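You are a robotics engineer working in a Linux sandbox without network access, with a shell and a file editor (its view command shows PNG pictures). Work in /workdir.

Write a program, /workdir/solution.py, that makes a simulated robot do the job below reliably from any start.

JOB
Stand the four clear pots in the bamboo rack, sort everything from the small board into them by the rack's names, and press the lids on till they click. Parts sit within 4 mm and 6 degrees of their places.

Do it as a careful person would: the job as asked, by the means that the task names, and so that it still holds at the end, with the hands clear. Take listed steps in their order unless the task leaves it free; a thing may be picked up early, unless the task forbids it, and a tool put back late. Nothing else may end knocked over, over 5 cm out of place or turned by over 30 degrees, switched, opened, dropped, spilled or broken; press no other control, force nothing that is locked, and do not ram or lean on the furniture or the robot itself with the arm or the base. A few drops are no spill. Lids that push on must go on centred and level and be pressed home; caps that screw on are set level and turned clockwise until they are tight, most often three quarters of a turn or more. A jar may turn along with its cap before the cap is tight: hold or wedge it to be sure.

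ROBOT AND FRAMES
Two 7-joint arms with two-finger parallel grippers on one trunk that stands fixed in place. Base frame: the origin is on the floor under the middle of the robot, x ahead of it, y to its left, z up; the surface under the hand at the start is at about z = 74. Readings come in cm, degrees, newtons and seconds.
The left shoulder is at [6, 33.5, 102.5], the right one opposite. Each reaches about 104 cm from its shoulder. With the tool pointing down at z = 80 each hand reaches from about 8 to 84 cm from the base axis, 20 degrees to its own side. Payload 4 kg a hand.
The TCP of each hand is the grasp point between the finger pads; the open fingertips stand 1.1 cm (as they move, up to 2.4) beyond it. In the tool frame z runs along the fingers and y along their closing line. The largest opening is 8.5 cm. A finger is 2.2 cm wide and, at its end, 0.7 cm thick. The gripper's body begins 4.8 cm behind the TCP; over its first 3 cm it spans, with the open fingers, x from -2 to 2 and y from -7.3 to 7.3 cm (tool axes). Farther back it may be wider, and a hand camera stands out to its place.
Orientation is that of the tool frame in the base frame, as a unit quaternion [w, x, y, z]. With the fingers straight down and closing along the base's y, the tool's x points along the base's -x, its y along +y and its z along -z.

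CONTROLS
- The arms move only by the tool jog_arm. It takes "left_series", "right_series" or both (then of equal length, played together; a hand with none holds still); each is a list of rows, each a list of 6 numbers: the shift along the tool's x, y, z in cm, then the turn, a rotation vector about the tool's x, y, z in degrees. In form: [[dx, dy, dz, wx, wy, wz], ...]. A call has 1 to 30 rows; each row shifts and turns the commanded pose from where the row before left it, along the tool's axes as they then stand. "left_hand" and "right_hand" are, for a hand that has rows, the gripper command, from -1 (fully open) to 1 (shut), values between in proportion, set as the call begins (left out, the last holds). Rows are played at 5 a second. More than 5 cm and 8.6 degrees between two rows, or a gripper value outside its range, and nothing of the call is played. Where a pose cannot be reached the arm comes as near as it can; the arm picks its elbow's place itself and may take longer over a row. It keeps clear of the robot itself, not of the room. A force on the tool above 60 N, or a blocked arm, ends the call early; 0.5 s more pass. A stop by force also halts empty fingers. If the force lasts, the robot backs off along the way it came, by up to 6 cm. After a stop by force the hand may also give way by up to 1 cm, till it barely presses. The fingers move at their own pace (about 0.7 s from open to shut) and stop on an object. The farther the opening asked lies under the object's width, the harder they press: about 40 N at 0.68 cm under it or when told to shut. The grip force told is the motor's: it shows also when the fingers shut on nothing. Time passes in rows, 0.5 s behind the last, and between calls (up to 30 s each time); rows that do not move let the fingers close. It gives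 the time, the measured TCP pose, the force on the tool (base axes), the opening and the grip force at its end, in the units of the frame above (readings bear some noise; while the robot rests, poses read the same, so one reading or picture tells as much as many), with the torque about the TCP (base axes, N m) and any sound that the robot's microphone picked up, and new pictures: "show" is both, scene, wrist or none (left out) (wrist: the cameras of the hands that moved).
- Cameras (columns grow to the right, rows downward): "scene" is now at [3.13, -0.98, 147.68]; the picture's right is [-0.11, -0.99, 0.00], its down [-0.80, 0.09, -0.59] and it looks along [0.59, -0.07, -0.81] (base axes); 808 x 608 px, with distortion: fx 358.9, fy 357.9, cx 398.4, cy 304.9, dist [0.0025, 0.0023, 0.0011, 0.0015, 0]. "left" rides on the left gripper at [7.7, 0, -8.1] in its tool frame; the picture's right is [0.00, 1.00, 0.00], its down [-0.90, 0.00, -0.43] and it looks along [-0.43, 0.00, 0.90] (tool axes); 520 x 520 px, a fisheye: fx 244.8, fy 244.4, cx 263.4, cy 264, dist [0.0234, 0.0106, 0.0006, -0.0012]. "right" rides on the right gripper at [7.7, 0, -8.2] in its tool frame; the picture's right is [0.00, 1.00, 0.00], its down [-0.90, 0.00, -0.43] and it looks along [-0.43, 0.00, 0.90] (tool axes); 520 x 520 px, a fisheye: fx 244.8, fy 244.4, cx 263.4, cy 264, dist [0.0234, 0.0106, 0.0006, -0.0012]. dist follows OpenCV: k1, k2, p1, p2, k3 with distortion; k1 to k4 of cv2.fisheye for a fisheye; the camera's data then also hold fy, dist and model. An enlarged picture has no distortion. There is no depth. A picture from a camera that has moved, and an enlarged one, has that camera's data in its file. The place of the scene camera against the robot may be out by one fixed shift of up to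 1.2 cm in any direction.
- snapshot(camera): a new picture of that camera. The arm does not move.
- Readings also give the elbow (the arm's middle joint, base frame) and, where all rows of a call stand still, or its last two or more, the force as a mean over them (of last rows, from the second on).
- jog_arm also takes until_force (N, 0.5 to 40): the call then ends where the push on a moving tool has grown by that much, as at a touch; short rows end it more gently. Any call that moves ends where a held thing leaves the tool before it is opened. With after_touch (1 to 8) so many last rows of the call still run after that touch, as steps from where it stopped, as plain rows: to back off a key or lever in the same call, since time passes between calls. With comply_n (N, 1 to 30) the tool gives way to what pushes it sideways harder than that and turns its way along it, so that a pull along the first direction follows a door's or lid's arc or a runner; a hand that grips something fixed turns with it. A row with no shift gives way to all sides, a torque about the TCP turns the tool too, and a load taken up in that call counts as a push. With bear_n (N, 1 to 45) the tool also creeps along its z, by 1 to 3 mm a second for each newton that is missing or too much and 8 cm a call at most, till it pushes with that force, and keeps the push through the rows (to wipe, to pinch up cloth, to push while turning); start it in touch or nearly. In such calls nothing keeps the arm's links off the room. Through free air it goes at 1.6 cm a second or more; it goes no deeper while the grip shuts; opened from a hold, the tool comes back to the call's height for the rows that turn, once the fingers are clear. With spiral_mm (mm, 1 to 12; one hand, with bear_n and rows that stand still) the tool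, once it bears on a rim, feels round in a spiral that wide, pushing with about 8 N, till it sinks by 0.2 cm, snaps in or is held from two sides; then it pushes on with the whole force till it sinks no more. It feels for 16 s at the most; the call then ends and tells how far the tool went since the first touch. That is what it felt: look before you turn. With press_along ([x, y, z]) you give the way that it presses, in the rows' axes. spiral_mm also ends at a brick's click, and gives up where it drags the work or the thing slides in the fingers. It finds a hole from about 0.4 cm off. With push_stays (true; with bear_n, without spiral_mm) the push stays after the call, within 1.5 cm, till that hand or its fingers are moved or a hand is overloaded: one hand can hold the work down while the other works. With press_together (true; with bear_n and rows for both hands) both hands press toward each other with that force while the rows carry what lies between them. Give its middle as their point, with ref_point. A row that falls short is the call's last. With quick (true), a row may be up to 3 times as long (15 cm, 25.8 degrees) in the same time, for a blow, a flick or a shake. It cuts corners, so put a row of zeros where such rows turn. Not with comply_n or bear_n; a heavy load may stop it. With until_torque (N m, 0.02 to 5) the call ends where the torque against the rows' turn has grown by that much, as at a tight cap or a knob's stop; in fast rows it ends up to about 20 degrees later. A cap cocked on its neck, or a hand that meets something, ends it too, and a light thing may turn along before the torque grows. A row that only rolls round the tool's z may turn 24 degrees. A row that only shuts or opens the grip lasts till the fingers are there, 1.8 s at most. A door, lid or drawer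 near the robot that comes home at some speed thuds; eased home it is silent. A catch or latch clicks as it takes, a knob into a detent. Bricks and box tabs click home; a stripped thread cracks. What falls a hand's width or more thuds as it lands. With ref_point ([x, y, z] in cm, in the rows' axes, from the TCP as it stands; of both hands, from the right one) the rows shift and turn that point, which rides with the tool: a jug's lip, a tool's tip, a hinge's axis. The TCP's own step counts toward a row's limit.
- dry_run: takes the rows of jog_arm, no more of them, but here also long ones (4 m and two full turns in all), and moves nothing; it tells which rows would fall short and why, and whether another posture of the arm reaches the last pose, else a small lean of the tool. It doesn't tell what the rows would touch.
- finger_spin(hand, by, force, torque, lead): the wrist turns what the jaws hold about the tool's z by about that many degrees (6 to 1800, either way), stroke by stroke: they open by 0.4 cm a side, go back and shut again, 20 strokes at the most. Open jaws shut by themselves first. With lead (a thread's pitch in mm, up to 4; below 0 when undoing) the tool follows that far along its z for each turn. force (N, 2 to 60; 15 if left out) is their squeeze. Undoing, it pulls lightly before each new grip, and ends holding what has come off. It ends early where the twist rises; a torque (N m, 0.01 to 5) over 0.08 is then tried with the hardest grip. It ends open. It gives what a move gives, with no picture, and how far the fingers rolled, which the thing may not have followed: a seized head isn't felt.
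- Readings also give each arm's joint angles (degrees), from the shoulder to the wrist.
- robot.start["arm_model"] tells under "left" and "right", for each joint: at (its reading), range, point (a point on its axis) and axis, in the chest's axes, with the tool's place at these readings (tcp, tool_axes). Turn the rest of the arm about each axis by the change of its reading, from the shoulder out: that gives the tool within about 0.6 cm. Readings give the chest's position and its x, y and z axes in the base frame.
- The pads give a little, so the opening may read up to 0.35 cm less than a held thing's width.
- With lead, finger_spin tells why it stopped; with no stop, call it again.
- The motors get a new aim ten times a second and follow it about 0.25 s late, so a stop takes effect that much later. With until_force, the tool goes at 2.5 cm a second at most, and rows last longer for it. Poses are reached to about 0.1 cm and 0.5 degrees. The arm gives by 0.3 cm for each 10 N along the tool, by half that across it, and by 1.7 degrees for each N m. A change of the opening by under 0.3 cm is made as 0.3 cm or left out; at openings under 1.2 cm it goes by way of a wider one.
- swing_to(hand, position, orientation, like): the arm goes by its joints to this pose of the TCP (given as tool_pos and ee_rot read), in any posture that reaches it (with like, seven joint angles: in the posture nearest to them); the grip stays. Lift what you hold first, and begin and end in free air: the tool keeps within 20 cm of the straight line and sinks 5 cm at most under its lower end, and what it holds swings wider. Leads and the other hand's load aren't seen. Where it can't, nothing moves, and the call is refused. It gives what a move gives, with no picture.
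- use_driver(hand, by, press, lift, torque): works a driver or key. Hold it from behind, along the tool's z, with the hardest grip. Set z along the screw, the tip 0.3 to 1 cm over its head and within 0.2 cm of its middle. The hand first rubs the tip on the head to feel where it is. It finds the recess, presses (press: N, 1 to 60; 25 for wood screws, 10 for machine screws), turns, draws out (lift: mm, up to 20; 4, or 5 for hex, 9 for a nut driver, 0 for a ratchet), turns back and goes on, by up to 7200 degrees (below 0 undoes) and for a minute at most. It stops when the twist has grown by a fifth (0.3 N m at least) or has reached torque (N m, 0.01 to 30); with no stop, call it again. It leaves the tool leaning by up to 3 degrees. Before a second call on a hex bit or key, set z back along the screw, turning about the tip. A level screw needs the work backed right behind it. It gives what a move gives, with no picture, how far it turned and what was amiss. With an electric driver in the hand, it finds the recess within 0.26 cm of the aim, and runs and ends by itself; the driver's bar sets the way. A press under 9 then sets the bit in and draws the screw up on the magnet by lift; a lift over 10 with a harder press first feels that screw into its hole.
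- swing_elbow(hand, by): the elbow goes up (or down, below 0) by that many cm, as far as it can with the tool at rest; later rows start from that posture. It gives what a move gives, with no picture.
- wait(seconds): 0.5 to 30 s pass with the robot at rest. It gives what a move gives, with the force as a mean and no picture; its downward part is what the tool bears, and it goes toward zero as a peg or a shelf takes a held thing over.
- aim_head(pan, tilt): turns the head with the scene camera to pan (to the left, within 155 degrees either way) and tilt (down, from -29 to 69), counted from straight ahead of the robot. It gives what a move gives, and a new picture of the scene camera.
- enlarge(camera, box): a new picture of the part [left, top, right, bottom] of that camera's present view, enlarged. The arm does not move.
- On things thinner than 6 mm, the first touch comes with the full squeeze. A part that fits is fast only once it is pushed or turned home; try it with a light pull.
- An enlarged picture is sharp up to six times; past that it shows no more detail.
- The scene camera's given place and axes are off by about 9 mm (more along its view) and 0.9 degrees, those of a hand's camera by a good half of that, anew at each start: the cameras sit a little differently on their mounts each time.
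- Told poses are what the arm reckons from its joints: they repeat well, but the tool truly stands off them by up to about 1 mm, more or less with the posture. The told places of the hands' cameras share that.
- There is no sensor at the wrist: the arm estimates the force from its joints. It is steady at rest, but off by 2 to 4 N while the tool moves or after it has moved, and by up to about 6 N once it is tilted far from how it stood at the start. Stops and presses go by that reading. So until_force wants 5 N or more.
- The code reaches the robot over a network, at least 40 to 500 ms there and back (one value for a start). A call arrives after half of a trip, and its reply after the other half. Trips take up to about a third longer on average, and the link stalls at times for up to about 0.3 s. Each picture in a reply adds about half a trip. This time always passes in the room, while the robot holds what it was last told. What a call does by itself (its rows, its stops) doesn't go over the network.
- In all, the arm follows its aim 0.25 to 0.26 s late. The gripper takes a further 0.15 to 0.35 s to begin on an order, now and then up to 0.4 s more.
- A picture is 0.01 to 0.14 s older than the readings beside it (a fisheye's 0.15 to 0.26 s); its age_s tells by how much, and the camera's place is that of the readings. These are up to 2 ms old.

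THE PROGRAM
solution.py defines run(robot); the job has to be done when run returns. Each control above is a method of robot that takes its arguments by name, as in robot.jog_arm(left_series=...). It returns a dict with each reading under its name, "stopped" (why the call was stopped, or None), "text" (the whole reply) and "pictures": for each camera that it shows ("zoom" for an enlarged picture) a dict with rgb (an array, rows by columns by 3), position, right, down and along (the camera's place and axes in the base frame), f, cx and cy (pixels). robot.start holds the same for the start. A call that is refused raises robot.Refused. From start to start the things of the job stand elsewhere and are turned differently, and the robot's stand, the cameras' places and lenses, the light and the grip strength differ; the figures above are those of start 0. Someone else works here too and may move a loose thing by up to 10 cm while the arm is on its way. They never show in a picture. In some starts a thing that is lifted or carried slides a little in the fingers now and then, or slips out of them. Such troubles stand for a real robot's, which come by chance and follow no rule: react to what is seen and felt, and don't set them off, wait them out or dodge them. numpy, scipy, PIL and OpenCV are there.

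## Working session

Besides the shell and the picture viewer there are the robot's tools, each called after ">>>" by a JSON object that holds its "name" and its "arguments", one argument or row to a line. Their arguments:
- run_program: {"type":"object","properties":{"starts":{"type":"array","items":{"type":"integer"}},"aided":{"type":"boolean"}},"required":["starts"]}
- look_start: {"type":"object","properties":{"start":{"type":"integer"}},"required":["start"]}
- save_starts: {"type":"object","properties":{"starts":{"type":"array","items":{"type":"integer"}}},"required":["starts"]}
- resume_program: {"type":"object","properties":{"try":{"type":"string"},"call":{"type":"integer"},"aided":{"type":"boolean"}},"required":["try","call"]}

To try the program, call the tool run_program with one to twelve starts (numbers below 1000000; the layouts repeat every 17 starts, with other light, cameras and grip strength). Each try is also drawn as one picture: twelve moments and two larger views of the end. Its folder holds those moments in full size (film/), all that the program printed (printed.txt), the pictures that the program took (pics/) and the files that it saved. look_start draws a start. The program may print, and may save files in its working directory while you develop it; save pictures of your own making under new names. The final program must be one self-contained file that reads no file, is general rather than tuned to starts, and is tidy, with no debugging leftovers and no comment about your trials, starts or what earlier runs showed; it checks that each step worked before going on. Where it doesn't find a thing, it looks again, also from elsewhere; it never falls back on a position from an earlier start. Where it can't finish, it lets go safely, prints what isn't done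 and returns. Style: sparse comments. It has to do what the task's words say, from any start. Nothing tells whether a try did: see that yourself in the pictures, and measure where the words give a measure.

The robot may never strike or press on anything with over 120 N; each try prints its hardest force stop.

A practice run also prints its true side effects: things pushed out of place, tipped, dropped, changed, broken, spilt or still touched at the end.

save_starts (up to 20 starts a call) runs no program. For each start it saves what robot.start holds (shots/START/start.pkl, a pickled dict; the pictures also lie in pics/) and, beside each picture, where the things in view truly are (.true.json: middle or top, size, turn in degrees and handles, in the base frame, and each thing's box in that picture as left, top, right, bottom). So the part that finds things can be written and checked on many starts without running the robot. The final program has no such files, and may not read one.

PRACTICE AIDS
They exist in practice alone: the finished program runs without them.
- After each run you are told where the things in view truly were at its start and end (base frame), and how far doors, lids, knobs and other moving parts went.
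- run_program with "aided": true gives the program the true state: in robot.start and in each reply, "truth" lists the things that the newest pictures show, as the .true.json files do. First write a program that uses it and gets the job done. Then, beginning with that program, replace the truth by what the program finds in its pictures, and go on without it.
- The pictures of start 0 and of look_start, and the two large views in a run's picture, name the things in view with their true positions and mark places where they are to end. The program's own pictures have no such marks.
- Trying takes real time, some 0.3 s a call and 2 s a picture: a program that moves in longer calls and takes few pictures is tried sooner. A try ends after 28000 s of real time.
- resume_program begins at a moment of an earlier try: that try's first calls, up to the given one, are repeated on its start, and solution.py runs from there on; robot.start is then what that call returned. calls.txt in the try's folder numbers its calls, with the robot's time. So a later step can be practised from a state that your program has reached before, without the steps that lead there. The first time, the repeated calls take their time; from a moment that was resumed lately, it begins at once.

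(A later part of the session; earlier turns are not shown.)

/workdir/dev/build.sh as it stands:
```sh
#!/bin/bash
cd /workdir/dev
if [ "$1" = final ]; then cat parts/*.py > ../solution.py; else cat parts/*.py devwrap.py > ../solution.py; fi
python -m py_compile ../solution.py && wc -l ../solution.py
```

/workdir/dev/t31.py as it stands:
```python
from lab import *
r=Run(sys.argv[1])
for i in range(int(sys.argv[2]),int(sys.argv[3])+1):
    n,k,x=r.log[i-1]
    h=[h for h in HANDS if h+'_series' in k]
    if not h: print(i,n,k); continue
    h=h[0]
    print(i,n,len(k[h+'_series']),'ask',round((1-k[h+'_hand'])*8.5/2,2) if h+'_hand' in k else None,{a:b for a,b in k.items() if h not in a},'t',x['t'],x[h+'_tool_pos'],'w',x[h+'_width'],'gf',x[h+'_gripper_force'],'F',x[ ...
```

```bash
cd /workdir/dev; python t31.py '032_start72' 186 197 | cut -c1-230; awk -F'[][]' '$2>=184 && $2<=198' ../runs/032_start72/notes.txt | cut -c1-200; for r in 029_start54:37 029_start56:40; do d=${r%:*}; n=${r#*:}; echo $d; python t31.py $d $((n-2)) $((n+3)) | cut -c1-200; done
```

```text
186 jog_arm 3 ask None {} t 570.4 [40.05, 11.96, 84.52] w 6.53 gf 0.1 F [0.1, -1.3, 0.3] None 
187 jog_arm 13 ask None {} t 583.9 [49.92, 46.02, 112.08] w 6.53 gf 0.0 F [-0.4, -1.3, 0.9] None 
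188 jog_arm 16 ask 4.9 {} t 588.2 [40.03, 11.96, 84.98] w 4.87 gf 0.3 F [-1.3, -1.8, 1.4] None 
189 snapshot {'camera': 'right'}
190 jog_arm 2 ask 4.9 {} t 599.3 [40.52, 11.58, 85.08] w 4.87 gf 0.1 F [-0.1, -0.5, 1.0] None 
191 jog_arm 16 ask None {'until_force': 6.0} t 603.2 [40.47, 11.56, 78.0] w 4.87 gf 0.1 F [-2.2, -1.2, -0.2] None 
192 jog_arm 4 ask 2.45 {} t 605.5 [40.5, 11.55, 78.04] w 2.67 gf 6.5 F [-2.3, -1.0, -0.1] None stopped in row 4 (right hand): the held thing left the tool; the comma
193 jog_arm 4 ask None {} t 608.9 [40.44, 11.58, 84.17] w 2.64 gf 9.5 F [-0.5, -1.2, 0.3] None 
194 jog_arm 25 ask None {} t 614.6 [53.22, -30.64, 84.09] w 2.64 gf 9.0 F [-3.0, -2.1, -0.1] None 
195 snapshot {'camera': 'right'}
196 jog_arm 2 ask None {} t 616.2 [52.93, -30.43, 84.15] w 2.64 gf 9.6 F [-2.5, -1.6, 0.4] None 
197 jog_arm 12 ask None {'until_force': 6.0} t 619.3 [52.93, -30.58, 78.93] w 2.64 gf 9.3 F [-1.4, -1.3, 0.3] None 
[184] feel ([40.05 12.01 77.36]y75) -> 0.14 at [40.04 11.98 77.5 ]y75 w5.71 gf11 F[ 0.2 -0.4  1.1] stop
[186] put_aside (left) ->  
[186] do (scallion, 3) ->  
[186] choose (scallion@[40.03 11.96 76.38]yaw-5, ..) -> (right, <c0.8 [40.03 11.96 78.05]y-5 o4.9>) 
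[189] locate (scallion@[40.03 11.96 76.38]yaw-5) ->  scallion@[40.48 11.56 76.38]yaw0 err[ 0.48 -0.14] z76.6 t36
[189] choose (scallion@[40.48 11.56 76.38]yaw0, .., (right)) -> (right, <c0.8 [40.48 11.56 78.05]y-0 o4.9>) 
[191] feel ([40.48 11.56 78.05]y-0) -> -0.05 at [40.47 11.56 78.  ]y-0 w4.87 gf0 F[-2.2 -1.2 -0.2] 
[192] STOPPED stopped in row 4 (right hand): the held thing left the tool; the commanded pose is now the measured one
[192] squeeze (3.00) ->  at [40.5  11.55 78.04]y-0 w2.67 gf6 F[-2.3 -1.  -0.1] stop
[194] carry (right, ..) -> [ 53.14 -30.58  78.94]y-105 at [ 53.22 -30.64  84.09]y-105 w2.64 gf9 F[-3.  -2.1 -0.1]  j[ 18.  37.  23.  99. -18.  48.  88.]
[195] find_seat (3, load(scallion [0.03 0.   1.66])) -> [ 53.07 -30.76  79.83] rack err[-0.08  0.08] z75.0 t0 pot err[-0.03  0.04] z77.3 t0
[197] feel ([ 52.94 -30.5   78.94]y-105) -> -0.01 at [ 52.93 -30.58  78.93]y-105 w2.64 gf9 F[-1.4 -1.3  0.3] 
029_start54
35 jog_arm 6 ask 0.0 {} t 78.3 [44.37, 15.05, 79.26] w 0.52 gf 37.2 F [-1.4, -1.4, 2.9] None 
36 jog_arm 3 ask None {} t 79.5 [44.31, 15.05, 83.74] w 0.52 gf 37.6 F [-1.8, 0.6, -1.6] None 
37 jog_arm 9 ask None {} t 81.8 [64.14, 10.07, 83.91] w 0.0 gf 32.3 F [-1.8, -0.1, -1.3] None stopped in row 9 (left hand): the held thing left the tool; the comman
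38 jog_arm 5 ask 0.0 {} t 83.3 [64.13, 10.07, 83.92] w 0.0 gf 32.2 F [-1.8, -0.1, -1.3] None 
39 jog_arm 4 ask 2.12 {} t 85.1 [64.13, 10.07, 83.92] w 2.09 gf 0.0 F [-1.9, -0.1, -1.3] None 
40 jog_arm 4 ask 2.12 {} t 86.5 [64.13, 10.07, 83.92] w 2.09 gf 0.2 F [-1.9, -0.3, -1.2] None 
029_start56
38 jog_arm 4 ask 0.0 {} t 86.4 [47.09, 12.03, 83.59] w 0.36 gf 40.6 F [0.1, -1.5, 0.6] None 
39 jog_arm 2 ask None {} t 87.5 [47.04, 12.06, 84.06] w 0.32 gf 40.2 F [-0.9, -1.5, -1.8] None 
40 jog_arm 6 ask None {} t 89.2 [55.62, 10.77, 83.87] w 0.0 gf 35.9 F [-0.4, -1.7, -0.3] None stopped in row 6 (left hand): the held thing left the tool; the comman
41 jog_arm 5 ask 0.0 {} t 90.8 [55.62, 10.77, 83.88] w 0.0 gf 35.8 F [-0.4, -1.8, -0.6] None 
42 jog_arm 4 ask 2.08 {} t 92.7 [55.62, 10.77, 83.88] w 2.08 gf 0.0 F [-0.3, -1.8, -0.4] None 
43 jog_arm 4 ask 2.08 {} t 94.1 [55.62, 10.77, 83.88] w 2.08 gf 0.2 F [-0.3, -1.9, -0.5] None 
```

```bash
cd /workdir/dev; ./build.sh final; cp ../solution.py final_033.py; diff final_030.py final_033.py; md5sum ../solution.py
```

```text
1767 ../solution.py
27c27
< HOVER = 7.0
---
> HOVER, PRESS_LEAN = 7.0, 0.2
1747c1747,1748
<         down = (-UP @ arm.pose.R).tolist()
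---
>         # The arm gives outward under a push, so the push leans inward to bear straight down.
>         down = unit(PRESS_LEAN * unit(at_height(arm.shoulder - arm.pose.p, 0)) - UP)
1750c1751
<                 arm.jog([STILL] * 10, press_along=down, **press)
---
>                 arm.jog([STILL] * 10, press_along=(down @ arm.pose.R).tolist(), **press)
3074e6ba12c410e971fb3602f906bbb4  ../solution.py
```

>>> {"name": "run_program", "arguments": {
  "starts": [75,76,77,78,79,80,81,82,83,84,85,86]
}}

```text
start 75: the program ran to its end; ended at 688 s after 270 calls; force stops 0; side effects: none; picture: runs/033_start75/film.png
truly, at the start (base frame, cm): bamboo prep rack middle [57.0, -10.8, 75.0], turned -92.0 degrees; prep pot middle [43.3, 4.9, 76.7], turned -88.0 degrees; prep pot middle [42.4, -6.8, 76.7], turned -85.0 degrees; prep pot middle [42.6, -19.0, 76.7], turned -88.0 degrees; prep pot middle [41.8, -30.1, 76.7], turned -88.0 degrees; small peeled onion middle [59.5, 25.3, 77.0], turned 48.0 degrees; small peeled onion middle [60.6, 38.5, 75.6], turned 124.0 degrees; small peeled onion middle [68.1, -9.5, 75.6], turned -84.0 degrees; small jalapeno middle [53.3, 24.5, 76.4], turned -180.0 degrees; small jalapeno middle [73.4, 29.6, 75.0], turned 49.0 degrees; thyme bunch middle [41.2, 22.0, 76.3], turned -53.0 degrees; scallion bunch middle [50.0, 38.4, 75.2], turned -115.0 degrees; prep pot lid middle [41.8, -43.9, 75.6], turned -84.0 degrees; prep pot lid middle [55.1, -39.9, 75.6], turned -86.0 degrees; prep pot lid middle [70.9, -42.6, 75.6], turned 17.0 degrees; prep pot lid middle [75.8, 16.5, 75.6], turned -169.0 degrees
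truly, at the end (base frame, cm): bamboo prep rack middle [57.0, -10.8, 75.0], turned -92.0 degrees; prep pot middle [58.8, 4.5, 77.3], turned -120.0 degrees; prep pot middle [58.4, -5.6, 77.3], turned -95.0 degrees; prep pot middle [57.9, -15.8, 77.3], turned -88.0 degrees; prep pot middle [57.7, -25.9, 77.3], turned -99.0 degrees; small peeled onion middle [56.5, 4.9, 76.6], turned 148.0 degrees; small peeled onion middle [59.3, 2.4, 76.6], turned 71.0 degrees; small jalapeno middle [59.6, -4.8, 76.0], turned -120.0 degrees; small jalapeno middle [56.6, -5.9, 75.7], turned 84.0 degrees; thyme bunch middle [58.1, -15.5, 75.9], turned -153.0 degrees; scallion bunch middle [58.2, -26.2, 76.0], turned -91.0 degrees; prep pot lid middle [57.7, -25.9, 81.1], turned -83.0 degrees; prep pot lid middle [58.4, -5.6, 81.1], turned -116.0 degrees; prep pot lid middle [57.9, -15.8, 81.1], turned 8.0 degrees; prep pot lid middle [58.8, 4.5, 81.1], turned -130.0 degrees; white pizza box lid flap middle [54.8, 42.4, 74.2], turned to -0.0 degrees (shut 90.0, open 0.0)
truly, parts that move: white pizza box lid flap turns from 90 (shut) to 0 (open) degrees: -0 at the start, -0 to -0 on the way, -0 at the end; white pizza box lid turns from 90 (shut) to 0 (open) degrees: 0 at the start, 0 to 0 on the way, 0 at the end
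The pots stand in the rack, filled and closed.

start 76: the program ran to its end; ended at 902 s after 364 calls; force stops 0; side effects: none; picture: runs/033_start76/film.png
truly, at the start (base frame, cm): bamboo prep rack middle [56.7, -9.2, 75.0], turned -89.0 degrees; prep pot middle [40.8, 6.3, 76.7], turned -84.0 degrees; prep pot middle [42.3, -6.8, 76.7], turned -98.0 degrees; prep pot middle [43.5, -18.2, 76.7], turned -90.0 degrees; prep pot middle [39.9, -31.1, 76.7], turned 84.0 degrees; small peeled onion middle [53.8, 38.6, 75.6], turned 114.0 degrees; small peeled onion middle [68.4, 6.2, 75.6], turned 31.0 degrees; small peeled onion middle [61.0, 36.7, 75.6], turned 27.0 degrees; small jalapeno middle [44.7, 28.4, 76.4], turned -42.0 degrees; small jalapeno middle [46.5, 36.3, 75.0], turned 20.0 degrees; thyme bunch middle [66.8, 29.6, 74.9], turned 172.0 degrees; scallion bunch middle [38.3, 17.8, 76.0], turned 158.0 degrees; prep pot lid middle [45.8, -46.5, 75.6], turned -53.0 degrees; prep pot lid middle [61.2, -45.5, 75.6], turned -153.0 degrees; prep pot lid middle [81.8, -40.5, 75.6], turned 13.0 degrees; prep pot lid middle [80.6, 19.2, 75.6], turned 114.0 degrees
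truly, at the end (base frame, cm): bamboo prep rack middle [56.8, -9.2, 75.0], turned -89.0 degrees; prep pot middle [58.0, 6.1, 77.3], turned -44.0 degrees; prep pot middle [58.1, -4.1, 77.3], turned -67.0 degrees; prep pot middle [58.2, -24.4, 77.3], turned -109.0 degrees; prep pot middle [57.9, -14.2, 77.3], turned 35.0 degrees; small peeled onion middle [59.9, 4.7, 76.6], turned 131.0 degrees; small peeled onion middle [56.2, 4.7, 76.6], turned 127.0 degrees; small jalapeno middle [59.3, -4.7, 76.0], turned 177.0 degrees; small jalapeno middle [56.7, -3.7, 75.8], turned 24.0 degrees; thyme bunch middle [58.6, -14.7, 75.9], turned -103.0 degrees; scallion bunch middle [58.5, -23.6, 76.0], turned -151.0 degrees; prep pot lid middle [58.2, -24.4, 81.1], turned -53.0 degrees; prep pot lid middle [57.9, -14.2, 81.1], turned -133.0 degrees; prep pot lid middle [58.1, -4.1, 81.1], turned 54.0 degrees; prep pot lid middle [58.0, 6.1, 81.1], turned 44.0 degrees; white pizza box lid flap middle [54.8, 42.4, 74.1], turned to 0.0 degrees (shut 90.0, open 0.0)
truly, parts that move: white pizza box lid flap turns from 90 (shut) to 0 (open) degrees: 0 at the start, 0 to 0 on the way, 0 at the end; white pizza box lid turns from 90 (shut) to 0 (open) degrees: 0 at the start, 0 to 0 on the way, 0 at the end
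Setback: the pot is not where it was seen.
Setback: the pot is not where it was seen.
Setback: the pot is not where it was seen.
Setback: the pot is not where it was seen.
Setback: the scallion is not where it was seen.
Setback: the scallion does not show in its pot.
Setback: the scallion has to be tried afresh.
Setback: the rack is not where it was seen.
Setback: the rack is not where it was seen.
Setback: the rack is not where it was seen.
Setback: the lid has to be tried afresh.
The pots stand in the rack, filled and closed.

start 77: the program ran to its end; ended at 677 s after 259 calls; force stops 0; side effects: none; picture: runs/033_start77/film.png
truly, at the start (base frame, cm): bamboo prep rack middle [58.0, -12.0, 75.0], turned -90.0 degrees; prep pot middle [41.8, 5.8, 76.7], turned -180.0 degrees; prep pot middle [43.3, -6.8, 76.7], turned -98.0 degrees; prep pot middle [43.9, -18.3, 76.7], turned -90.0 degrees; prep pot middle [43.1, -32.5, 76.7], turned 129.0 degrees; small peeled onion middle [48.5, 38.7, 75.6], turned 56.0 degrees; small peeled onion middle [60.6, 11.0, 75.6], turned 164.0 degrees; small peeled onion middle [42.8, 35.3, 75.6], turned -101.0 degrees; small jalapeno middle [57.6, 30.8, 76.4], turned -44.0 degrees; small jalapeno middle [65.7, 33.1, 75.0], turned 167.0 degrees; thyme bunch middle [43.7, 27.9, 76.3], turned -142.0 degrees; scallion bunch middle [43.3, 16.9, 76.4], turned 168.0 degrees; prep pot lid middle [43.2, -47.1, 75.6], turned 38.0 degrees; prep pot lid middle [57.8, -41.8, 75.6], turned -98.0 degrees; prep pot lid middle [76.9, -42.2, 75.6], turned -146.0 degrees; prep pot lid middle [82.0, 25.6, 75.6], turned -44.0 degrees
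truly, at the end (base frame, cm): bamboo prep rack middle [58.2, -11.9, 75.0], turned -90.0 degrees; prep pot middle [59.5, 3.4, 77.3], turned 151.0 degrees; prep pot middle [59.5, -6.8, 77.3], turned -109.0 degrees; prep pot middle [59.4, -17.1, 77.3], turned -90.0 degrees; prep pot middle [59.2, -27.1, 77.3], turned 121.0 degrees; small peeled onion middle [57.5, 4.1, 76.6], turned 118.0 degrees; small peeled onion middle [60.4, 1.7, 76.6], turned -73.0 degrees; small jalapeno middle [61.1, -6.5, 76.0], turned -135.0 degrees; small jalapeno middle [58.0, -5.8, 76.1], turned -150.0 degrees; thyme bunch middle [59.6, -17.5, 76.0], turned -84.0 degrees; scallion bunch middle [59.5, -26.4, 76.0], turned -151.0 degrees; prep pot lid middle [59.2, -27.1, 81.1], turned 38.0 degrees; prep pot lid middle [59.5, -6.8, 81.1], turned -129.0 degrees; prep pot lid middle [59.4, -17.1, 81.1], turned -66.0 degrees; prep pot lid middle [59.5, 3.4, 81.1], turned -124.0 degrees; white pizza box lid flap middle [54.8, 42.4, 74.1], turned to 0.0 degrees (shut 90.0, open 0.0)
truly, parts that move: white pizza box lid flap turns from 90 (shut) to 0 (open) degrees: 0 at the start, 0 to 0 on the way, 0 at the end; white pizza box lid turns from 90 (shut) to 0 (open) degrees: 0 at the start, 0 to 0 on the way, 0 at the end
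The pots stand in the rack, filled and closed.

start 78: the program ran to its end; ended at 674 s after 277 calls; force stops 0; side effects: none; picture: runs/033_start78/film.png
truly, at the start (base frame, cm): bamboo prep rack middle [66.6, -7.8, 75.0], turned -98.0 degrees; prep pot middle [49.4, 10.5, 76.7], turned -95.0 degrees; prep pot middle [47.4, -1.6, 76.7], turned -82.0 degrees; prep pot middle [49.7, -14.1, 76.7], turned -84.0 degrees; prep pot middle [47.6, -27.7, 76.7], turned -91.0 degrees; small peeled onion middle [67.8, 43.8, 75.7], turned -146.0 degrees; small peeled onion middle [62.0, 16.1, 75.6], turned -5.0 degrees; small peeled onion middle [52.9, 40.9, 75.6], turned 134.0 degrees; small jalapeno middle [70.5, 40.1, 75.0], turned 32.0 degrees; small jalapeno middle [55.2, 33.0, 76.4], turned 171.0 degrees; thyme bunch middle [42.6, 38.4, 75.0], turned -178.0 degrees; scallion bunch middle [53.4, 24.2, 76.4], turned -36.0 degrees; prep pot lid middle [46.0, -40.7, 75.6], turned 53.0 degrees; prep pot lid middle [62.0, -37.5, 75.6], turned -15.0 degrees; prep pot lid middle [84.8, -39.6, 75.6], turned -32.0 degrees; prep pot lid middle [75.1, 25.6, 75.6], turned -120.0 degrees
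truly, at the end (base frame, cm): bamboo prep rack middle [66.7, -7.7, 75.0], turned -98.0 degrees; prep pot middle [70.1, 7.2, 77.3], turned -49.0 degrees; prep pot middle [68.7, -2.8, 77.3], turned -103.0 degrees; prep pot middle [67.2, -13.0, 77.3], turned -114.0 degrees; prep pot middle [65.8, -23.0, 77.3], turned -99.0 degrees; small peeled onion middle [68.4, 5.9, 76.7], turned 95.0 degrees; small jalapeno middle [67.4, -3.7, 75.8], turned 77.0 degrees; small jalapeno middle [70.3, -3.0, 76.0], turned -150.0 degrees; thyme bunch middle [67.3, -13.7, 76.0], turned 98.0 degrees; scallion bunch middle [66.1, -22.7, 76.0], turned -146.0 degrees; prep pot lid middle [65.8, -23.0, 81.1], turned 73.0 degrees; prep pot lid middle [67.2, -13.0, 81.1], turned 25.0 degrees; prep pot lid middle [68.7, -2.8, 81.1], turned 38.0 degrees; prep pot lid middle [70.1, 7.2, 81.1], turned -143.0 degrees; white pizza box lid flap middle [59.8, 47.4, 74.1], turned to 0.0 degrees (shut 90.0, open 0.0); white pizza box right lid wing middle [49.2, 58.2, 74.1], turned to 0.0 degrees (shut 90.0, open 0.0)
truly, parts that move: white pizza box lid flap turns from 90 (shut) to 0 (open) degrees: 0 at the start, 0 to 0 on the way, 0 at the end; white pizza box right lid wing turns from 90 (shut) to 0 (open) degrees: 0 at the start, 0 to 0 on the way, 0 at the end
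Setback: the pot slipped out of the fingers.
Setback: the pot has to be tried afresh.
The pots stand in the rack, filled and closed.

start 79: the program ran to its end; ended at 751 s after 281 calls; force stops 0; side effects: none; picture: runs/033_start79/film.png
truly, at the start (base frame, cm): bamboo prep rack middle [57.6, -12.7, 75.0], turned -92.0 degrees; prep pot middle [43.5, 6.2, 76.7], turned -90.0 degrees; prep pot middle [42.2, -6.8, 76.7], turned -88.0 degrees; prep pot middle [43.5, -18.2, 76.7], turned -90.0 degrees; prep pot middle [40.9, -30.0, 76.7], turned -23.0 degrees; small peeled onion middle [66.1, 36.0, 75.6], turned -51.0 degrees; small peeled onion middle [59.2, 30.8, 77.0], turned -16.0 degrees; small peeled onion middle [69.3, 6.2, 75.6], turned 93.0 degrees; small jalapeno middle [54.8, 37.9, 74.8], turned -115.0 degrees; small jalapeno middle [54.2, 11.4, 75.1], turned -45.0 degrees; thyme bunch middle [43.3, 35.5, 75.5], turned 14.0 degrees; scallion bunch middle [42.9, 18.1, 76.4], turned -128.0 degrees; prep pot lid middle [42.1, -45.8, 75.6], turned 121.0 degrees; prep pot lid middle [55.6, -42.2, 75.6], turned -85.0 degrees; prep pot lid middle [69.0, -44.0, 75.6], turned -38.0 degrees; prep pot lid middle [70.3, 18.3, 75.6], turned -129.0 degrees
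truly, at the end (base frame, cm): bamboo prep rack middle [57.6, -12.7, 75.0], turned -92.0 degrees; prep pot middle [59.5, 2.6, 77.3], turned -122.0 degrees; prep pot middle [59.1, -7.5, 77.3], turned -97.0 degrees; prep pot middle [58.6, -17.7, 77.3], turned -99.0 degrees; prep pot middle [58.1, -28.0, 77.3], turned -23.0 degrees; small peeled onion middle [57.4, 3.5, 76.6], turned 11.0 degrees; small peeled onion middle [59.7, 1.0, 76.6], turned 40.0 degrees; small jalapeno middle [57.8, -8.1, 75.8], turned -26.0 degrees; small jalapeno middle [60.2, -6.8, 76.1], turned -92.0 degrees; thyme bunch middle [58.9, -18.1, 75.9], turned 76.0 degrees; scallion bunch middle [58.2, -27.5, 76.0], turned -151.0 degrees; prep pot lid middle [58.1, -28.0, 81.1], turned 141.0 degrees; prep pot lid middle [59.1, -7.5, 81.1], turned -105.0 degrees; prep pot lid middle [58.6, -17.7, 81.1], turned -48.0 degrees; prep pot lid middle [59.5, 2.6, 81.1], turned -119.0 degrees; white pizza box lid flap middle [54.8, 42.4, 74.2], turned to -0.0 degrees (shut 90.0, open 0.0)
truly, parts that move: white pizza box lid flap turns from 90 (shut) to 0 (open) degrees: -0 at the start, -0 to -0 on the way, -0 at the end; white pizza box lid turns from 90 (shut) to 0 (open) degrees: 0 at the start, 0 to 0 on the way, 0 at the end
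The pots stand in the rack, filled and closed.

start 80: the program ran to its end; ended at 760 s after 311 calls; force stops 0; side effects: none; picture: runs/033_start80/film.png
truly, at the start (base frame, cm): bamboo prep rack middle [73.7, -5.0, 75.0], turned -91.0 degrees; prep pot middle [53.0, 11.2, 76.7], turned -86.0 degrees; prep pot middle [55.5, -1.2, 76.7], turned -88.0 degrees; prep pot middle [58.3, -13.7, 76.7], turned 178.0 degrees; prep pot middle [53.5, -28.2, 76.7], turned -83.0 degrees; small peeled onion middle [59.4, 42.0, 75.6], turned -163.0 degrees; small peeled onion middle [63.0, 35.3, 77.0], turned 24.0 degrees; small peeled onion middle [67.9, 21.7, 77.0], turned -10.0 degrees; small jalapeno middle [78.3, 39.4, 75.0], turned -156.0 degrees; small jalapeno middle [60.3, 28.5, 76.4], turned -73.0 degrees; thyme bunch middle [50.0, 31.8, 76.3], turned -67.0 degrees; scallion bunch middle [51.1, 22.0, 76.4], turned 174.0 degrees; prep pot lid middle [53.2, -44.2, 75.6], turned -125.0 degrees; prep pot lid middle [68.0, -35.4, 75.6], turned 46.0 degrees; prep pot lid middle [86.9, -37.4, 75.6], turned 26.0 degrees; prep pot lid middle [85.7, 25.6, 75.6], turned 131.0 degrees
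truly, at the end (base frame, cm): bamboo prep rack middle [73.7, -5.1, 75.0], turned -90.0 degrees; prep pot middle [75.1, 10.3, 77.3], turned -29.0 degrees; prep pot middle [74.8, -0.1, 77.3], turned -155.0 degrees; prep pot middle [75.0, -10.2, 77.3], turned 161.0 degrees; prep pot middle [74.7, -20.3, 77.3], turned -41.0 degrees; small peeled onion middle [73.0, 9.9, 76.7], turned 115.0 degrees; small peeled onion middle [76.6, 8.5, 76.5], turned -30.0 degrees; small jalapeno middle [73.9, 2.0, 76.1], turned 175.0 degrees; small jalapeno middle [76.1, -0.6, 76.0], turned -173.0 degrees; thyme bunch middle [75.4, -10.3, 75.9], turned 164.0 degrees; scallion bunch middle [74.7, -20.1, 76.0], turned 165.0 degrees; prep pot lid middle [74.7, -20.3, 81.1], turned -36.0 degrees; prep pot lid middle [74.8, -0.1, 81.1], turned 55.0 degrees; prep pot lid middle [75.0, -10.2, 81.1], turned 75.0 degrees; prep pot lid middle [75.1, 10.3, 81.1], turned 101.0 degrees; white pizza box right lid wing middle [54.2, 58.2, 74.1], turned to 0.0 degrees (shut 90.0, open 0.0)
truly, parts that move: white pizza box right lid wing turns from 90 (shut) to 0 (open) degrees: 0 at the start, 0 to 0 on the way, 0 at the end; white pizza box lid flap turns from 90 (shut) to 0 (open) degrees: 0 at the start, 0 to 0 on the way, 0 at the end
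Setback: the onion slipped out of the fingers.
Setback: the onion has to be tried afresh.
Setback: the fingers did not get hold of the thyme.
The pots stand in the rack, filled and closed.

start 81: the program ran to its end; ended at 756 s after 270 calls; force stops 0; side effects: none; picture: runs/033_start81/film.png
truly, at the start (base frame, cm): bamboo prep rack middle [57.5, -10.1, 75.0], turned -91.0 degrees; prep pot middle [44.4, 5.2, 76.7], turned -91.0 degrees; prep pot middle [44.0, -6.9, 76.7], turned -82.0 degrees; prep pot middle [44.3, -19.4, 76.7], turned -90.0 degrees; prep pot middle [43.5, -30.2, 76.7], turned -90.0 degrees; small peeled onion middle [68.3, 9.6, 75.6], turned 166.0 degrees; small peeled onion middle [63.8, 24.0, 75.6], turned 26.0 degrees; small peeled onion middle [57.9, 36.9, 75.6], turned -14.0 degrees; small jalapeno middle [58.1, 15.5, 76.4], turned -14.0 degrees; small jalapeno middle [50.9, 15.1, 76.4], turned 7.0 degrees; thyme bunch middle [37.8, 22.5, 74.9], turned -153.0 degrees; scallion bunch middle [40.8, 36.2, 75.0], turned -4.0 degrees; prep pot lid middle [41.0, -44.2, 75.6], turned -159.0 degrees; prep pot lid middle [57.7, -38.7, 75.6], turned -10.0 degrees; prep pot lid middle [75.7, -41.0, 75.6], turned 106.0 degrees; prep pot lid middle [81.0, 19.6, 75.6], turned 2.0 degrees
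truly, at the end (base frame, cm): bamboo prep rack middle [57.7, -10.0, 75.0], turned -91.0 degrees; prep pot middle [59.1, 5.4, 77.3], turned -118.0 degrees; prep pot middle [59.0, -4.9, 77.3], turned -91.0 degrees; prep pot middle [58.8, -15.2, 77.3], turned -90.0 degrees; prep pot middle [58.7, -25.4, 77.3], turned -101.0 degrees; small peeled onion middle [59.9, 3.8, 76.6], turned 108.0 degrees; small peeled onion middle [57.3, 6.2, 76.6], turned 49.0 degrees; small jalapeno middle [60.2, -4.0, 76.0], turned -117.0 degrees; small jalapeno middle [58.3, -5.8, 75.8], turned 88.0 degrees; thyme bunch middle [58.5, -14.6, 75.9], turned 42.0 degrees; scallion bunch middle [58.8, -25.2, 76.0], turned 29.0 degrees; prep pot lid middle [58.7, -25.4, 81.1], turned -159.0 degrees; prep pot lid middle [59.0, -4.9, 81.1], turned -39.0 degrees; prep pot lid middle [58.8, -15.2, 81.1], turned 176.0 degrees; prep pot lid middle [59.1, 5.4, 81.1], turned -68.0 degrees; white pizza box lid flap middle [54.8, 42.4, 74.1], turned to 0.0 degrees (shut 90.0, open 0.0)
truly, parts that move: white pizza box lid flap turns from 90 (shut) to 0 (open) degrees: 0 at the start, 0 to 0 on the way, 0 at the end; white pizza box lid turns from 90 (shut) to 0 (open) degrees: 0 at the start, 0 to 0 on the way, 0 at the end
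The pots stand in the rack, filled and closed.

start 82: the program ran to its end; ended at 732 s after 273 calls; force stops 0; side effects: none; picture: runs/033_start82/film.png
truly, at the start (base frame, cm): bamboo prep rack middle [62.1, -11.3, 75.0], turned -88.0 degrees; prep pot middle [48.5, 6.0, 76.7], turned -90.0 degrees; prep pot middle [47.3, -6.2, 76.7], turned -82.0 degrees; prep pot middle [48.5, -18.2, 76.7], turned -90.0 degrees; prep pot middle [47.6, -32.7, 76.7], turned -85.0 degrees; small peeled onion middle [73.8, 4.4, 75.6], turned -141.0 degrees; small peeled onion middle [49.2, 37.2, 75.6], turned -9.0 degrees; small peeled onion middle [75.2, 12.1, 75.6], turned 19.0 degrees; small jalapeno middle [63.8, 26.0, 76.4], turned 80.0 degrees; small jalapeno middle [62.8, 17.5, 76.4], turned 42.0 degrees; thyme bunch middle [62.9, 37.3, 74.9], turned 23.0 degrees; scallion bunch middle [47.0, 15.9, 76.4], turned -159.0 degrees; prep pot lid middle [52.7, -47.3, 75.6], turned -174.0 degrees; prep pot lid middle [67.2, -44.9, 75.6], turned 66.0 degrees; prep pot lid middle [86.8, -38.3, 75.6], turned 116.0 degrees; prep pot lid middle [82.0, 24.7, 75.6], turned -141.0 degrees
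truly, at the end (base frame, cm): bamboo prep rack middle [62.2, -11.3, 75.0], turned -88.0 degrees; prep pot middle [62.9, 3.9, 77.3], turned -56.0 degrees; prep pot middle [63.2, -6.1, 77.3], turned -122.0 degrees; prep pot middle [63.6, -16.2, 77.3], turned -89.0 degrees; prep pot middle [63.9, -26.4, 77.3], turned -95.0 degrees; small peeled onion middle [63.7, 1.9, 76.6], turned -72.0 degrees; small peeled onion middle [60.8, 3.4, 76.6], turned 99.0 degrees; small jalapeno middle [62.2, -6.7, 76.0], turned 50.0 degrees; small jalapeno middle [64.4, -6.5, 76.0], turned 44.0 degrees; thyme bunch middle [63.9, -16.3, 75.9], turned 91.0 degrees; scallion bunch middle [64.3, -26.1, 76.0], turned -149.0 degrees; prep pot lid middle [63.9, -26.4, 81.1], turned -174.0 degrees; prep pot lid middle [63.6, -16.2, 81.1], turned 66.0 degrees; prep pot lid middle [63.2, -6.1, 81.1], turned -164.0 degrees; prep pot lid middle [62.9, 3.9, 81.1], turned 148.0 degrees; white pizza box right lid wing middle [49.2, 53.2, 74.1], turned to 0.0 degrees (shut 90.0, open 0.0)
truly, parts that move: white pizza box right lid wing turns from 90 (shut) to 0 (open) degrees: 0 at the start, 0 to 0 on the way, 0 at the end; white pizza box lid flap turns from 90 (shut) to 0 (open) degrees: 0 at the start, 0 to 0 on the way, 0 at the end
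The pots stand in the rack, filled and closed.

start 83: the program ran to its end; ended at 847 s after 273 calls; force stops 0; side effects: none; picture: runs/033_start83/film.png
truly, at the start (base frame, cm): bamboo prep rack middle [57.5, -11.0, 75.0], turned -91.0 degrees; prep pot middle [39.0, 7.0, 76.7], turned 7.0 degrees; prep pot middle [42.6, -5.4, 76.7], turned -101.0 degrees; prep pot middle [40.9, -17.9, 76.7], turned 177.0 degrees; prep pot middle [42.0, -29.5, 76.7], turned -83.0 degrees; small peeled onion middle [42.0, 36.0, 75.6], turned 32.0 degrees; small peeled onion middle [70.7, -5.8, 75.6], turned -172.0 degrees; small peeled onion middle [66.2, 29.0, 75.6], turned -48.0 degrees; small jalapeno middle [60.5, 15.1, 76.4], turned -140.0 degrees; small jalapeno middle [69.9, 8.3, 75.0], turned 95.0 degrees; thyme bunch middle [40.1, 28.7, 76.3], turned 165.0 degrees; scallion bunch middle [56.3, 37.7, 75.2], turned -117.0 degrees; prep pot lid middle [39.6, -43.0, 75.6], turned -61.0 degrees; prep pot lid middle [53.6, -45.5, 75.6], turned -92.0 degrees; prep pot lid middle [66.6, -42.3, 75.6], turned -73.0 degrees; prep pot lid middle [83.5, 19.1, 75.6], turned 44.0 degrees
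truly, at the end (base frame, cm): bamboo prep rack middle [57.6, -10.9, 75.0], turned -91.0 degrees; prep pot middle [59.1, 4.4, 77.3], turned -25.0 degrees; prep pot middle [58.9, -5.8, 77.3], turned -112.0 degrees; prep pot middle [58.4, -16.1, 77.3], turned 178.0 degrees; prep pot middle [58.6, -26.2, 77.3], turned -83.0 degrees; small peeled onion middle [57.3, 5.1, 76.6], turned 101.0 degrees; small peeled onion middle [60.1, 2.3, 76.6], turned -4.0 degrees; small jalapeno middle [58.5, -4.8, 76.1], turned -168.0 degrees; small jalapeno middle [60.2, -6.2, 76.0], turned 38.0 degrees; thyme bunch middle [58.2, -16.9, 76.0], turned -85.0 degrees; scallion bunch middle [58.9, -25.7, 76.0], turned -151.0 degrees; prep pot lid middle [58.4, -16.1, 81.1], turned -71.0 degrees; prep pot lid middle [58.6, -26.2, 81.1], turned -82.0 degrees; prep pot lid middle [58.9, -5.8, 81.1], turned -102.0 degrees; prep pot lid middle [59.1, 4.4, 81.1], turned -15.0 degrees; white pizza box lid flap middle [54.8, 42.4, 74.2], turned to -0.0 degrees (shut 90.0, open 0.0)
truly, parts that move: white pizza box lid flap turns from 90 (shut) to 0 (open) degrees: -0 at the start, -0 to -0 on the way, -0 at the end; white pizza box lid turns from 90 (shut) to 0 (open) degrees: 0 at the start, 0 to 0 on the way, 0 at the end
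The pots stand in the rack, filled and closed.

start 84: the program ran to its end; ended at 776 s after 291 calls; force stops 0; side effects: none; picture: runs/033_start84/film.png
truly, at the start (base frame, cm): bamboo prep rack middle [63.0, -17.0, 75.0], turned -90.0 degrees; prep pot middle [46.6, -0.1, 76.7], turned -88.0 degrees; prep pot middle [48.2, -12.0, 76.7], turned -96.0 degrees; prep pot middle [48.4, -23.8, 76.7], turned -83.0 degrees; prep pot middle [49.9, -36.4, 76.7], turned 178.0 degrees; small peeled onion middle [46.3, 31.6, 75.6], turned -18.0 degrees; small peeled onion middle [68.9, 28.5, 75.6], turned -68.0 degrees; small peeled onion middle [75.9, 25.7, 75.6], turned 145.0 degrees; small jalapeno middle [41.1, 21.7, 75.0], turned 153.0 degrees; small jalapeno middle [62.2, 32.9, 75.0], turned 137.0 degrees; thyme bunch middle [74.5, 2.2, 74.9], turned 102.0 degrees; scallion bunch middle [42.9, 14.4, 75.9], turned -42.0 degrees; prep pot lid middle [47.6, -49.1, 75.6], turned 1.0 degrees; prep pot lid middle [59.3, -51.5, 75.6], turned -96.0 degrees; prep pot lid middle [75.4, -49.8, 75.6], turned -15.0 degrees; prep pot lid middle [74.2, 14.0, 75.6], turned 74.0 degrees
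truly, at the end (base frame, cm): bamboo prep rack middle [63.1, -16.9, 75.0], turned -90.0 degrees; prep pot middle [64.2, -1.5, 77.3], turned -125.0 degrees; prep pot middle [64.3, -11.9, 77.3], turned -107.0 degrees; prep pot middle [64.4, -22.1, 77.3], turned -92.0 degrees; prep pot middle [64.3, -32.3, 77.3], turned 179.0 degrees; small peeled onion middle [61.9, -1.8, 76.6], turned 60.0 degrees; small jalapeno middle [66.1, -12.1, 76.0], turned 138.0 degrees; small jalapeno middle [62.8, -12.3, 75.8], turned 79.0 degrees; thyme bunch middle [64.8, -21.6, 75.9], turned 30.0 degrees; scallion bunch middle [64.5, -32.0, 76.0], turned -150.0 degrees; prep pot lid middle [64.3, -11.9, 81.1], turned -25.0 degrees; prep pot lid middle [64.3, -32.3, 81.1], turned -106.0 degrees; prep pot lid middle [64.4, -22.1, 81.1], turned -34.0 degrees; prep pot lid middle [64.2, -1.5, 81.1], turned 63.0 degrees; white pizza box right lid wing middle [49.3, 48.0, 74.2], turned to -0.0 degrees (shut 90.0, open 0.0); white pizza box lid middle [59.8, 48.4, 74.2], turned to 0.0 degrees (shut 90.0, open 0.0)
truly, parts that move: white pizza box right lid wing turns from 90 (shut) to 0 (open) degrees: -0 at the start, -0 to -0 on the way, -0 at the end; white pizza box lid turns from 90 (shut) to 0 (open) degrees: 0 at the start, 0 to 0 on the way, 0 at the end
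Setback: the lid slipped out of the fingers.
Setback: the lid has to be tried afresh.
The pots stand in the rack, filled and closed.

start 85: the program ran to its end; ended at 819 s after 302 calls; force stops 0; side effects: none; picture: runs/033_start85/film.png
truly, at the start (base frame, cm): bamboo prep rack middle [60.9, -12.9, 75.0], turned -80.0 degrees; prep pot middle [42.0, 6.4, 76.7], turned -80.0 degrees; prep pot middle [44.5, -7.8, 76.7], turned -178.0 degrees; prep pot middle [43.0, -19.5, 76.7], turned 93.0 degrees; prep pot middle [40.0, -31.6, 76.7], turned 3.0 degrees; small peeled onion middle [64.5, 30.3, 75.6], turned 104.0 degrees; small peeled onion middle [43.8, 37.2, 75.6], turned 28.0 degrees; small peeled onion middle [59.9, 9.9, 75.5], turned 70.0 degrees; small jalapeno middle [57.0, 35.9, 75.1], turned -157.0 degrees; small jalapeno middle [54.0, 22.7, 76.4], turned 123.0 degrees; thyme bunch middle [38.4, 29.8, 74.9], turned -142.0 degrees; scallion bunch middle [39.8, 19.2, 76.4], turned -25.0 degrees; prep pot lid middle [45.3, -45.3, 75.6], turned -107.0 degrees; prep pot lid middle [61.9, -44.3, 75.6], turned 74.0 degrees; prep pot lid middle [76.1, -45.3, 75.6], turned 168.0 degrees; prep pot lid middle [85.2, 21.9, 75.6], turned -103.0 degrees
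truly, at the end (base frame, cm): bamboo prep rack middle [61.0, -12.8, 75.0], turned -81.0 degrees; prep pot middle [59.7, 2.6, 77.3], turned -108.0 degrees; prep pot middle [61.4, -7.5, 77.3], turned 170.0 degrees; prep pot middle [63.0, -17.6, 77.3], turned 93.0 degrees; prep pot middle [64.6, -27.6, 77.3], turned -47.0 degrees; small peeled onion middle [60.9, 0.9, 76.6], turned 47.0 degrees; small peeled onion middle [57.7, 3.4, 76.6], turned 98.0 degrees; small jalapeno middle [60.2, -7.6, 76.1], turned 70.0 degrees; small jalapeno middle [62.8, -7.7, 76.0], turned 49.0 degrees; thyme bunch middle [63.3, -17.0, 75.9], turned 49.0 degrees; scallion bunch middle [65.5, -27.4, 76.0], turned 121.0 degrees; prep pot lid middle [61.4, -7.5, 81.1], turned -140.0 degrees; prep pot lid middle [63.0, -17.6, 81.1], turned 64.0 degrees; prep pot lid middle [64.6, -27.6, 81.1], turned -123.0 degrees; prep pot lid middle [59.7, 2.6, 81.1], turned -172.0 degrees; white pizza box lid flap middle [54.8, 42.4, 74.1], turned to 0.0 degrees (shut 90.0, open 0.0)
truly, parts that move: white pizza box lid flap turns from 90 (shut) to 0 (open) degrees: 0 at the start, 0 to 0 on the way, 0 at the end; white pizza box lid turns from 90 (shut) to 0 (open) degrees: 0 at the start, 0 to 0 on the way, 0 at the end
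Setback: the scallion slipped out of the fingers.
Setback: the scallion has to be tried afresh.
Setback: the fingers did not get hold of the lid.
The pots stand in the rack, filled and closed.

start 86: the program ran to its end; ended at 729 s after 268 calls; force stops 0; side effects: none; picture: runs/033_start86/film.png
truly, at the start (base frame, cm): bamboo prep rack middle [65.5, -5.8, 75.0], turned -90.0 degrees; prep pot middle [50.8, 9.6, 76.7], turned -91.0 degrees; prep pot middle [50.8, -2.2, 76.7], turned -94.0 degrees; prep pot middle [48.7, -14.0, 76.7], turned -89.0 degrees; prep pot middle [47.0, -26.3, 76.7], turned -96.0 degrees; small peeled onion middle [63.7, 43.2, 75.6], turned 97.0 degrees; small peeled onion middle [68.1, 28.3, 75.6], turned 58.0 degrees; small peeled onion middle [75.3, 20.8, 75.6], turned -78.0 degrees; small jalapeno middle [54.6, 42.8, 75.0], turned -39.0 degrees; small jalapeno middle [55.4, 23.4, 76.4], turned 37.0 degrees; thyme bunch middle [68.0, 36.3, 74.9], turned 23.0 degrees; scallion bunch middle [48.7, 23.5, 76.4], turned -128.0 degrees; prep pot lid middle [48.2, -39.7, 75.6], turned -117.0 degrees; prep pot lid middle [63.1, -40.3, 75.6], turned -97.0 degrees; prep pot lid middle [85.9, -38.1, 75.6], turned 98.0 degrees; prep pot lid middle [88.5, 30.1, 75.6], turned 171.0 degrees
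truly, at the end (base frame, cm): bamboo prep rack middle [65.7, -5.7, 75.0], turned -90.0 degrees; prep pot middle [67.1, 9.6, 77.3], turned -61.0 degrees; prep pot middle [67.0, -0.4, 77.3], turned -113.0 degrees; prep pot middle [66.9, -10.6, 77.3], turned -117.0 degrees; prep pot middle [66.8, -20.9, 77.3], turned -105.0 degrees; small peeled onion middle [65.6, 9.3, 76.6], turned -132.0 degrees; small peeled onion middle [68.6, 8.0, 76.6], turned 19.0 degrees; small jalapeno middle [66.1, -0.7, 76.0], turned -111.0 degrees; small jalapeno middle [68.0, -0.6, 75.7], turned 86.0 degrees; thyme bunch middle [67.5, -10.8, 75.9], turned 106.0 degrees; scallion bunch middle [67.1, -21.2, 76.0], turned -134.0 degrees; prep pot lid middle [66.9, -10.6, 81.1], turned -27.0 degrees; prep pot lid middle [66.8, -20.9, 81.1], turned -146.0 degrees; prep pot lid middle [67.0, -0.4, 81.1], turned 169.0 degrees; prep pot lid middle [67.1, 9.6, 81.1], turned 101.0 degrees; white pizza box lid flap middle [59.8, 47.4, 74.1], turned to 0.0 degrees (shut 90.0, open 0.0)
truly, parts that move: white pizza box lid flap turns from 90 (shut) to 0 (open) degrees: 0 at the start, 0 to 0 on the way, 0 at the end; white pizza box right lid wing turns from 90 (shut) to 0 (open) degrees: 0 at the start, 0 to 0 on the way, 0 at the end
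The pots stand in the rack, filled and closed.
```

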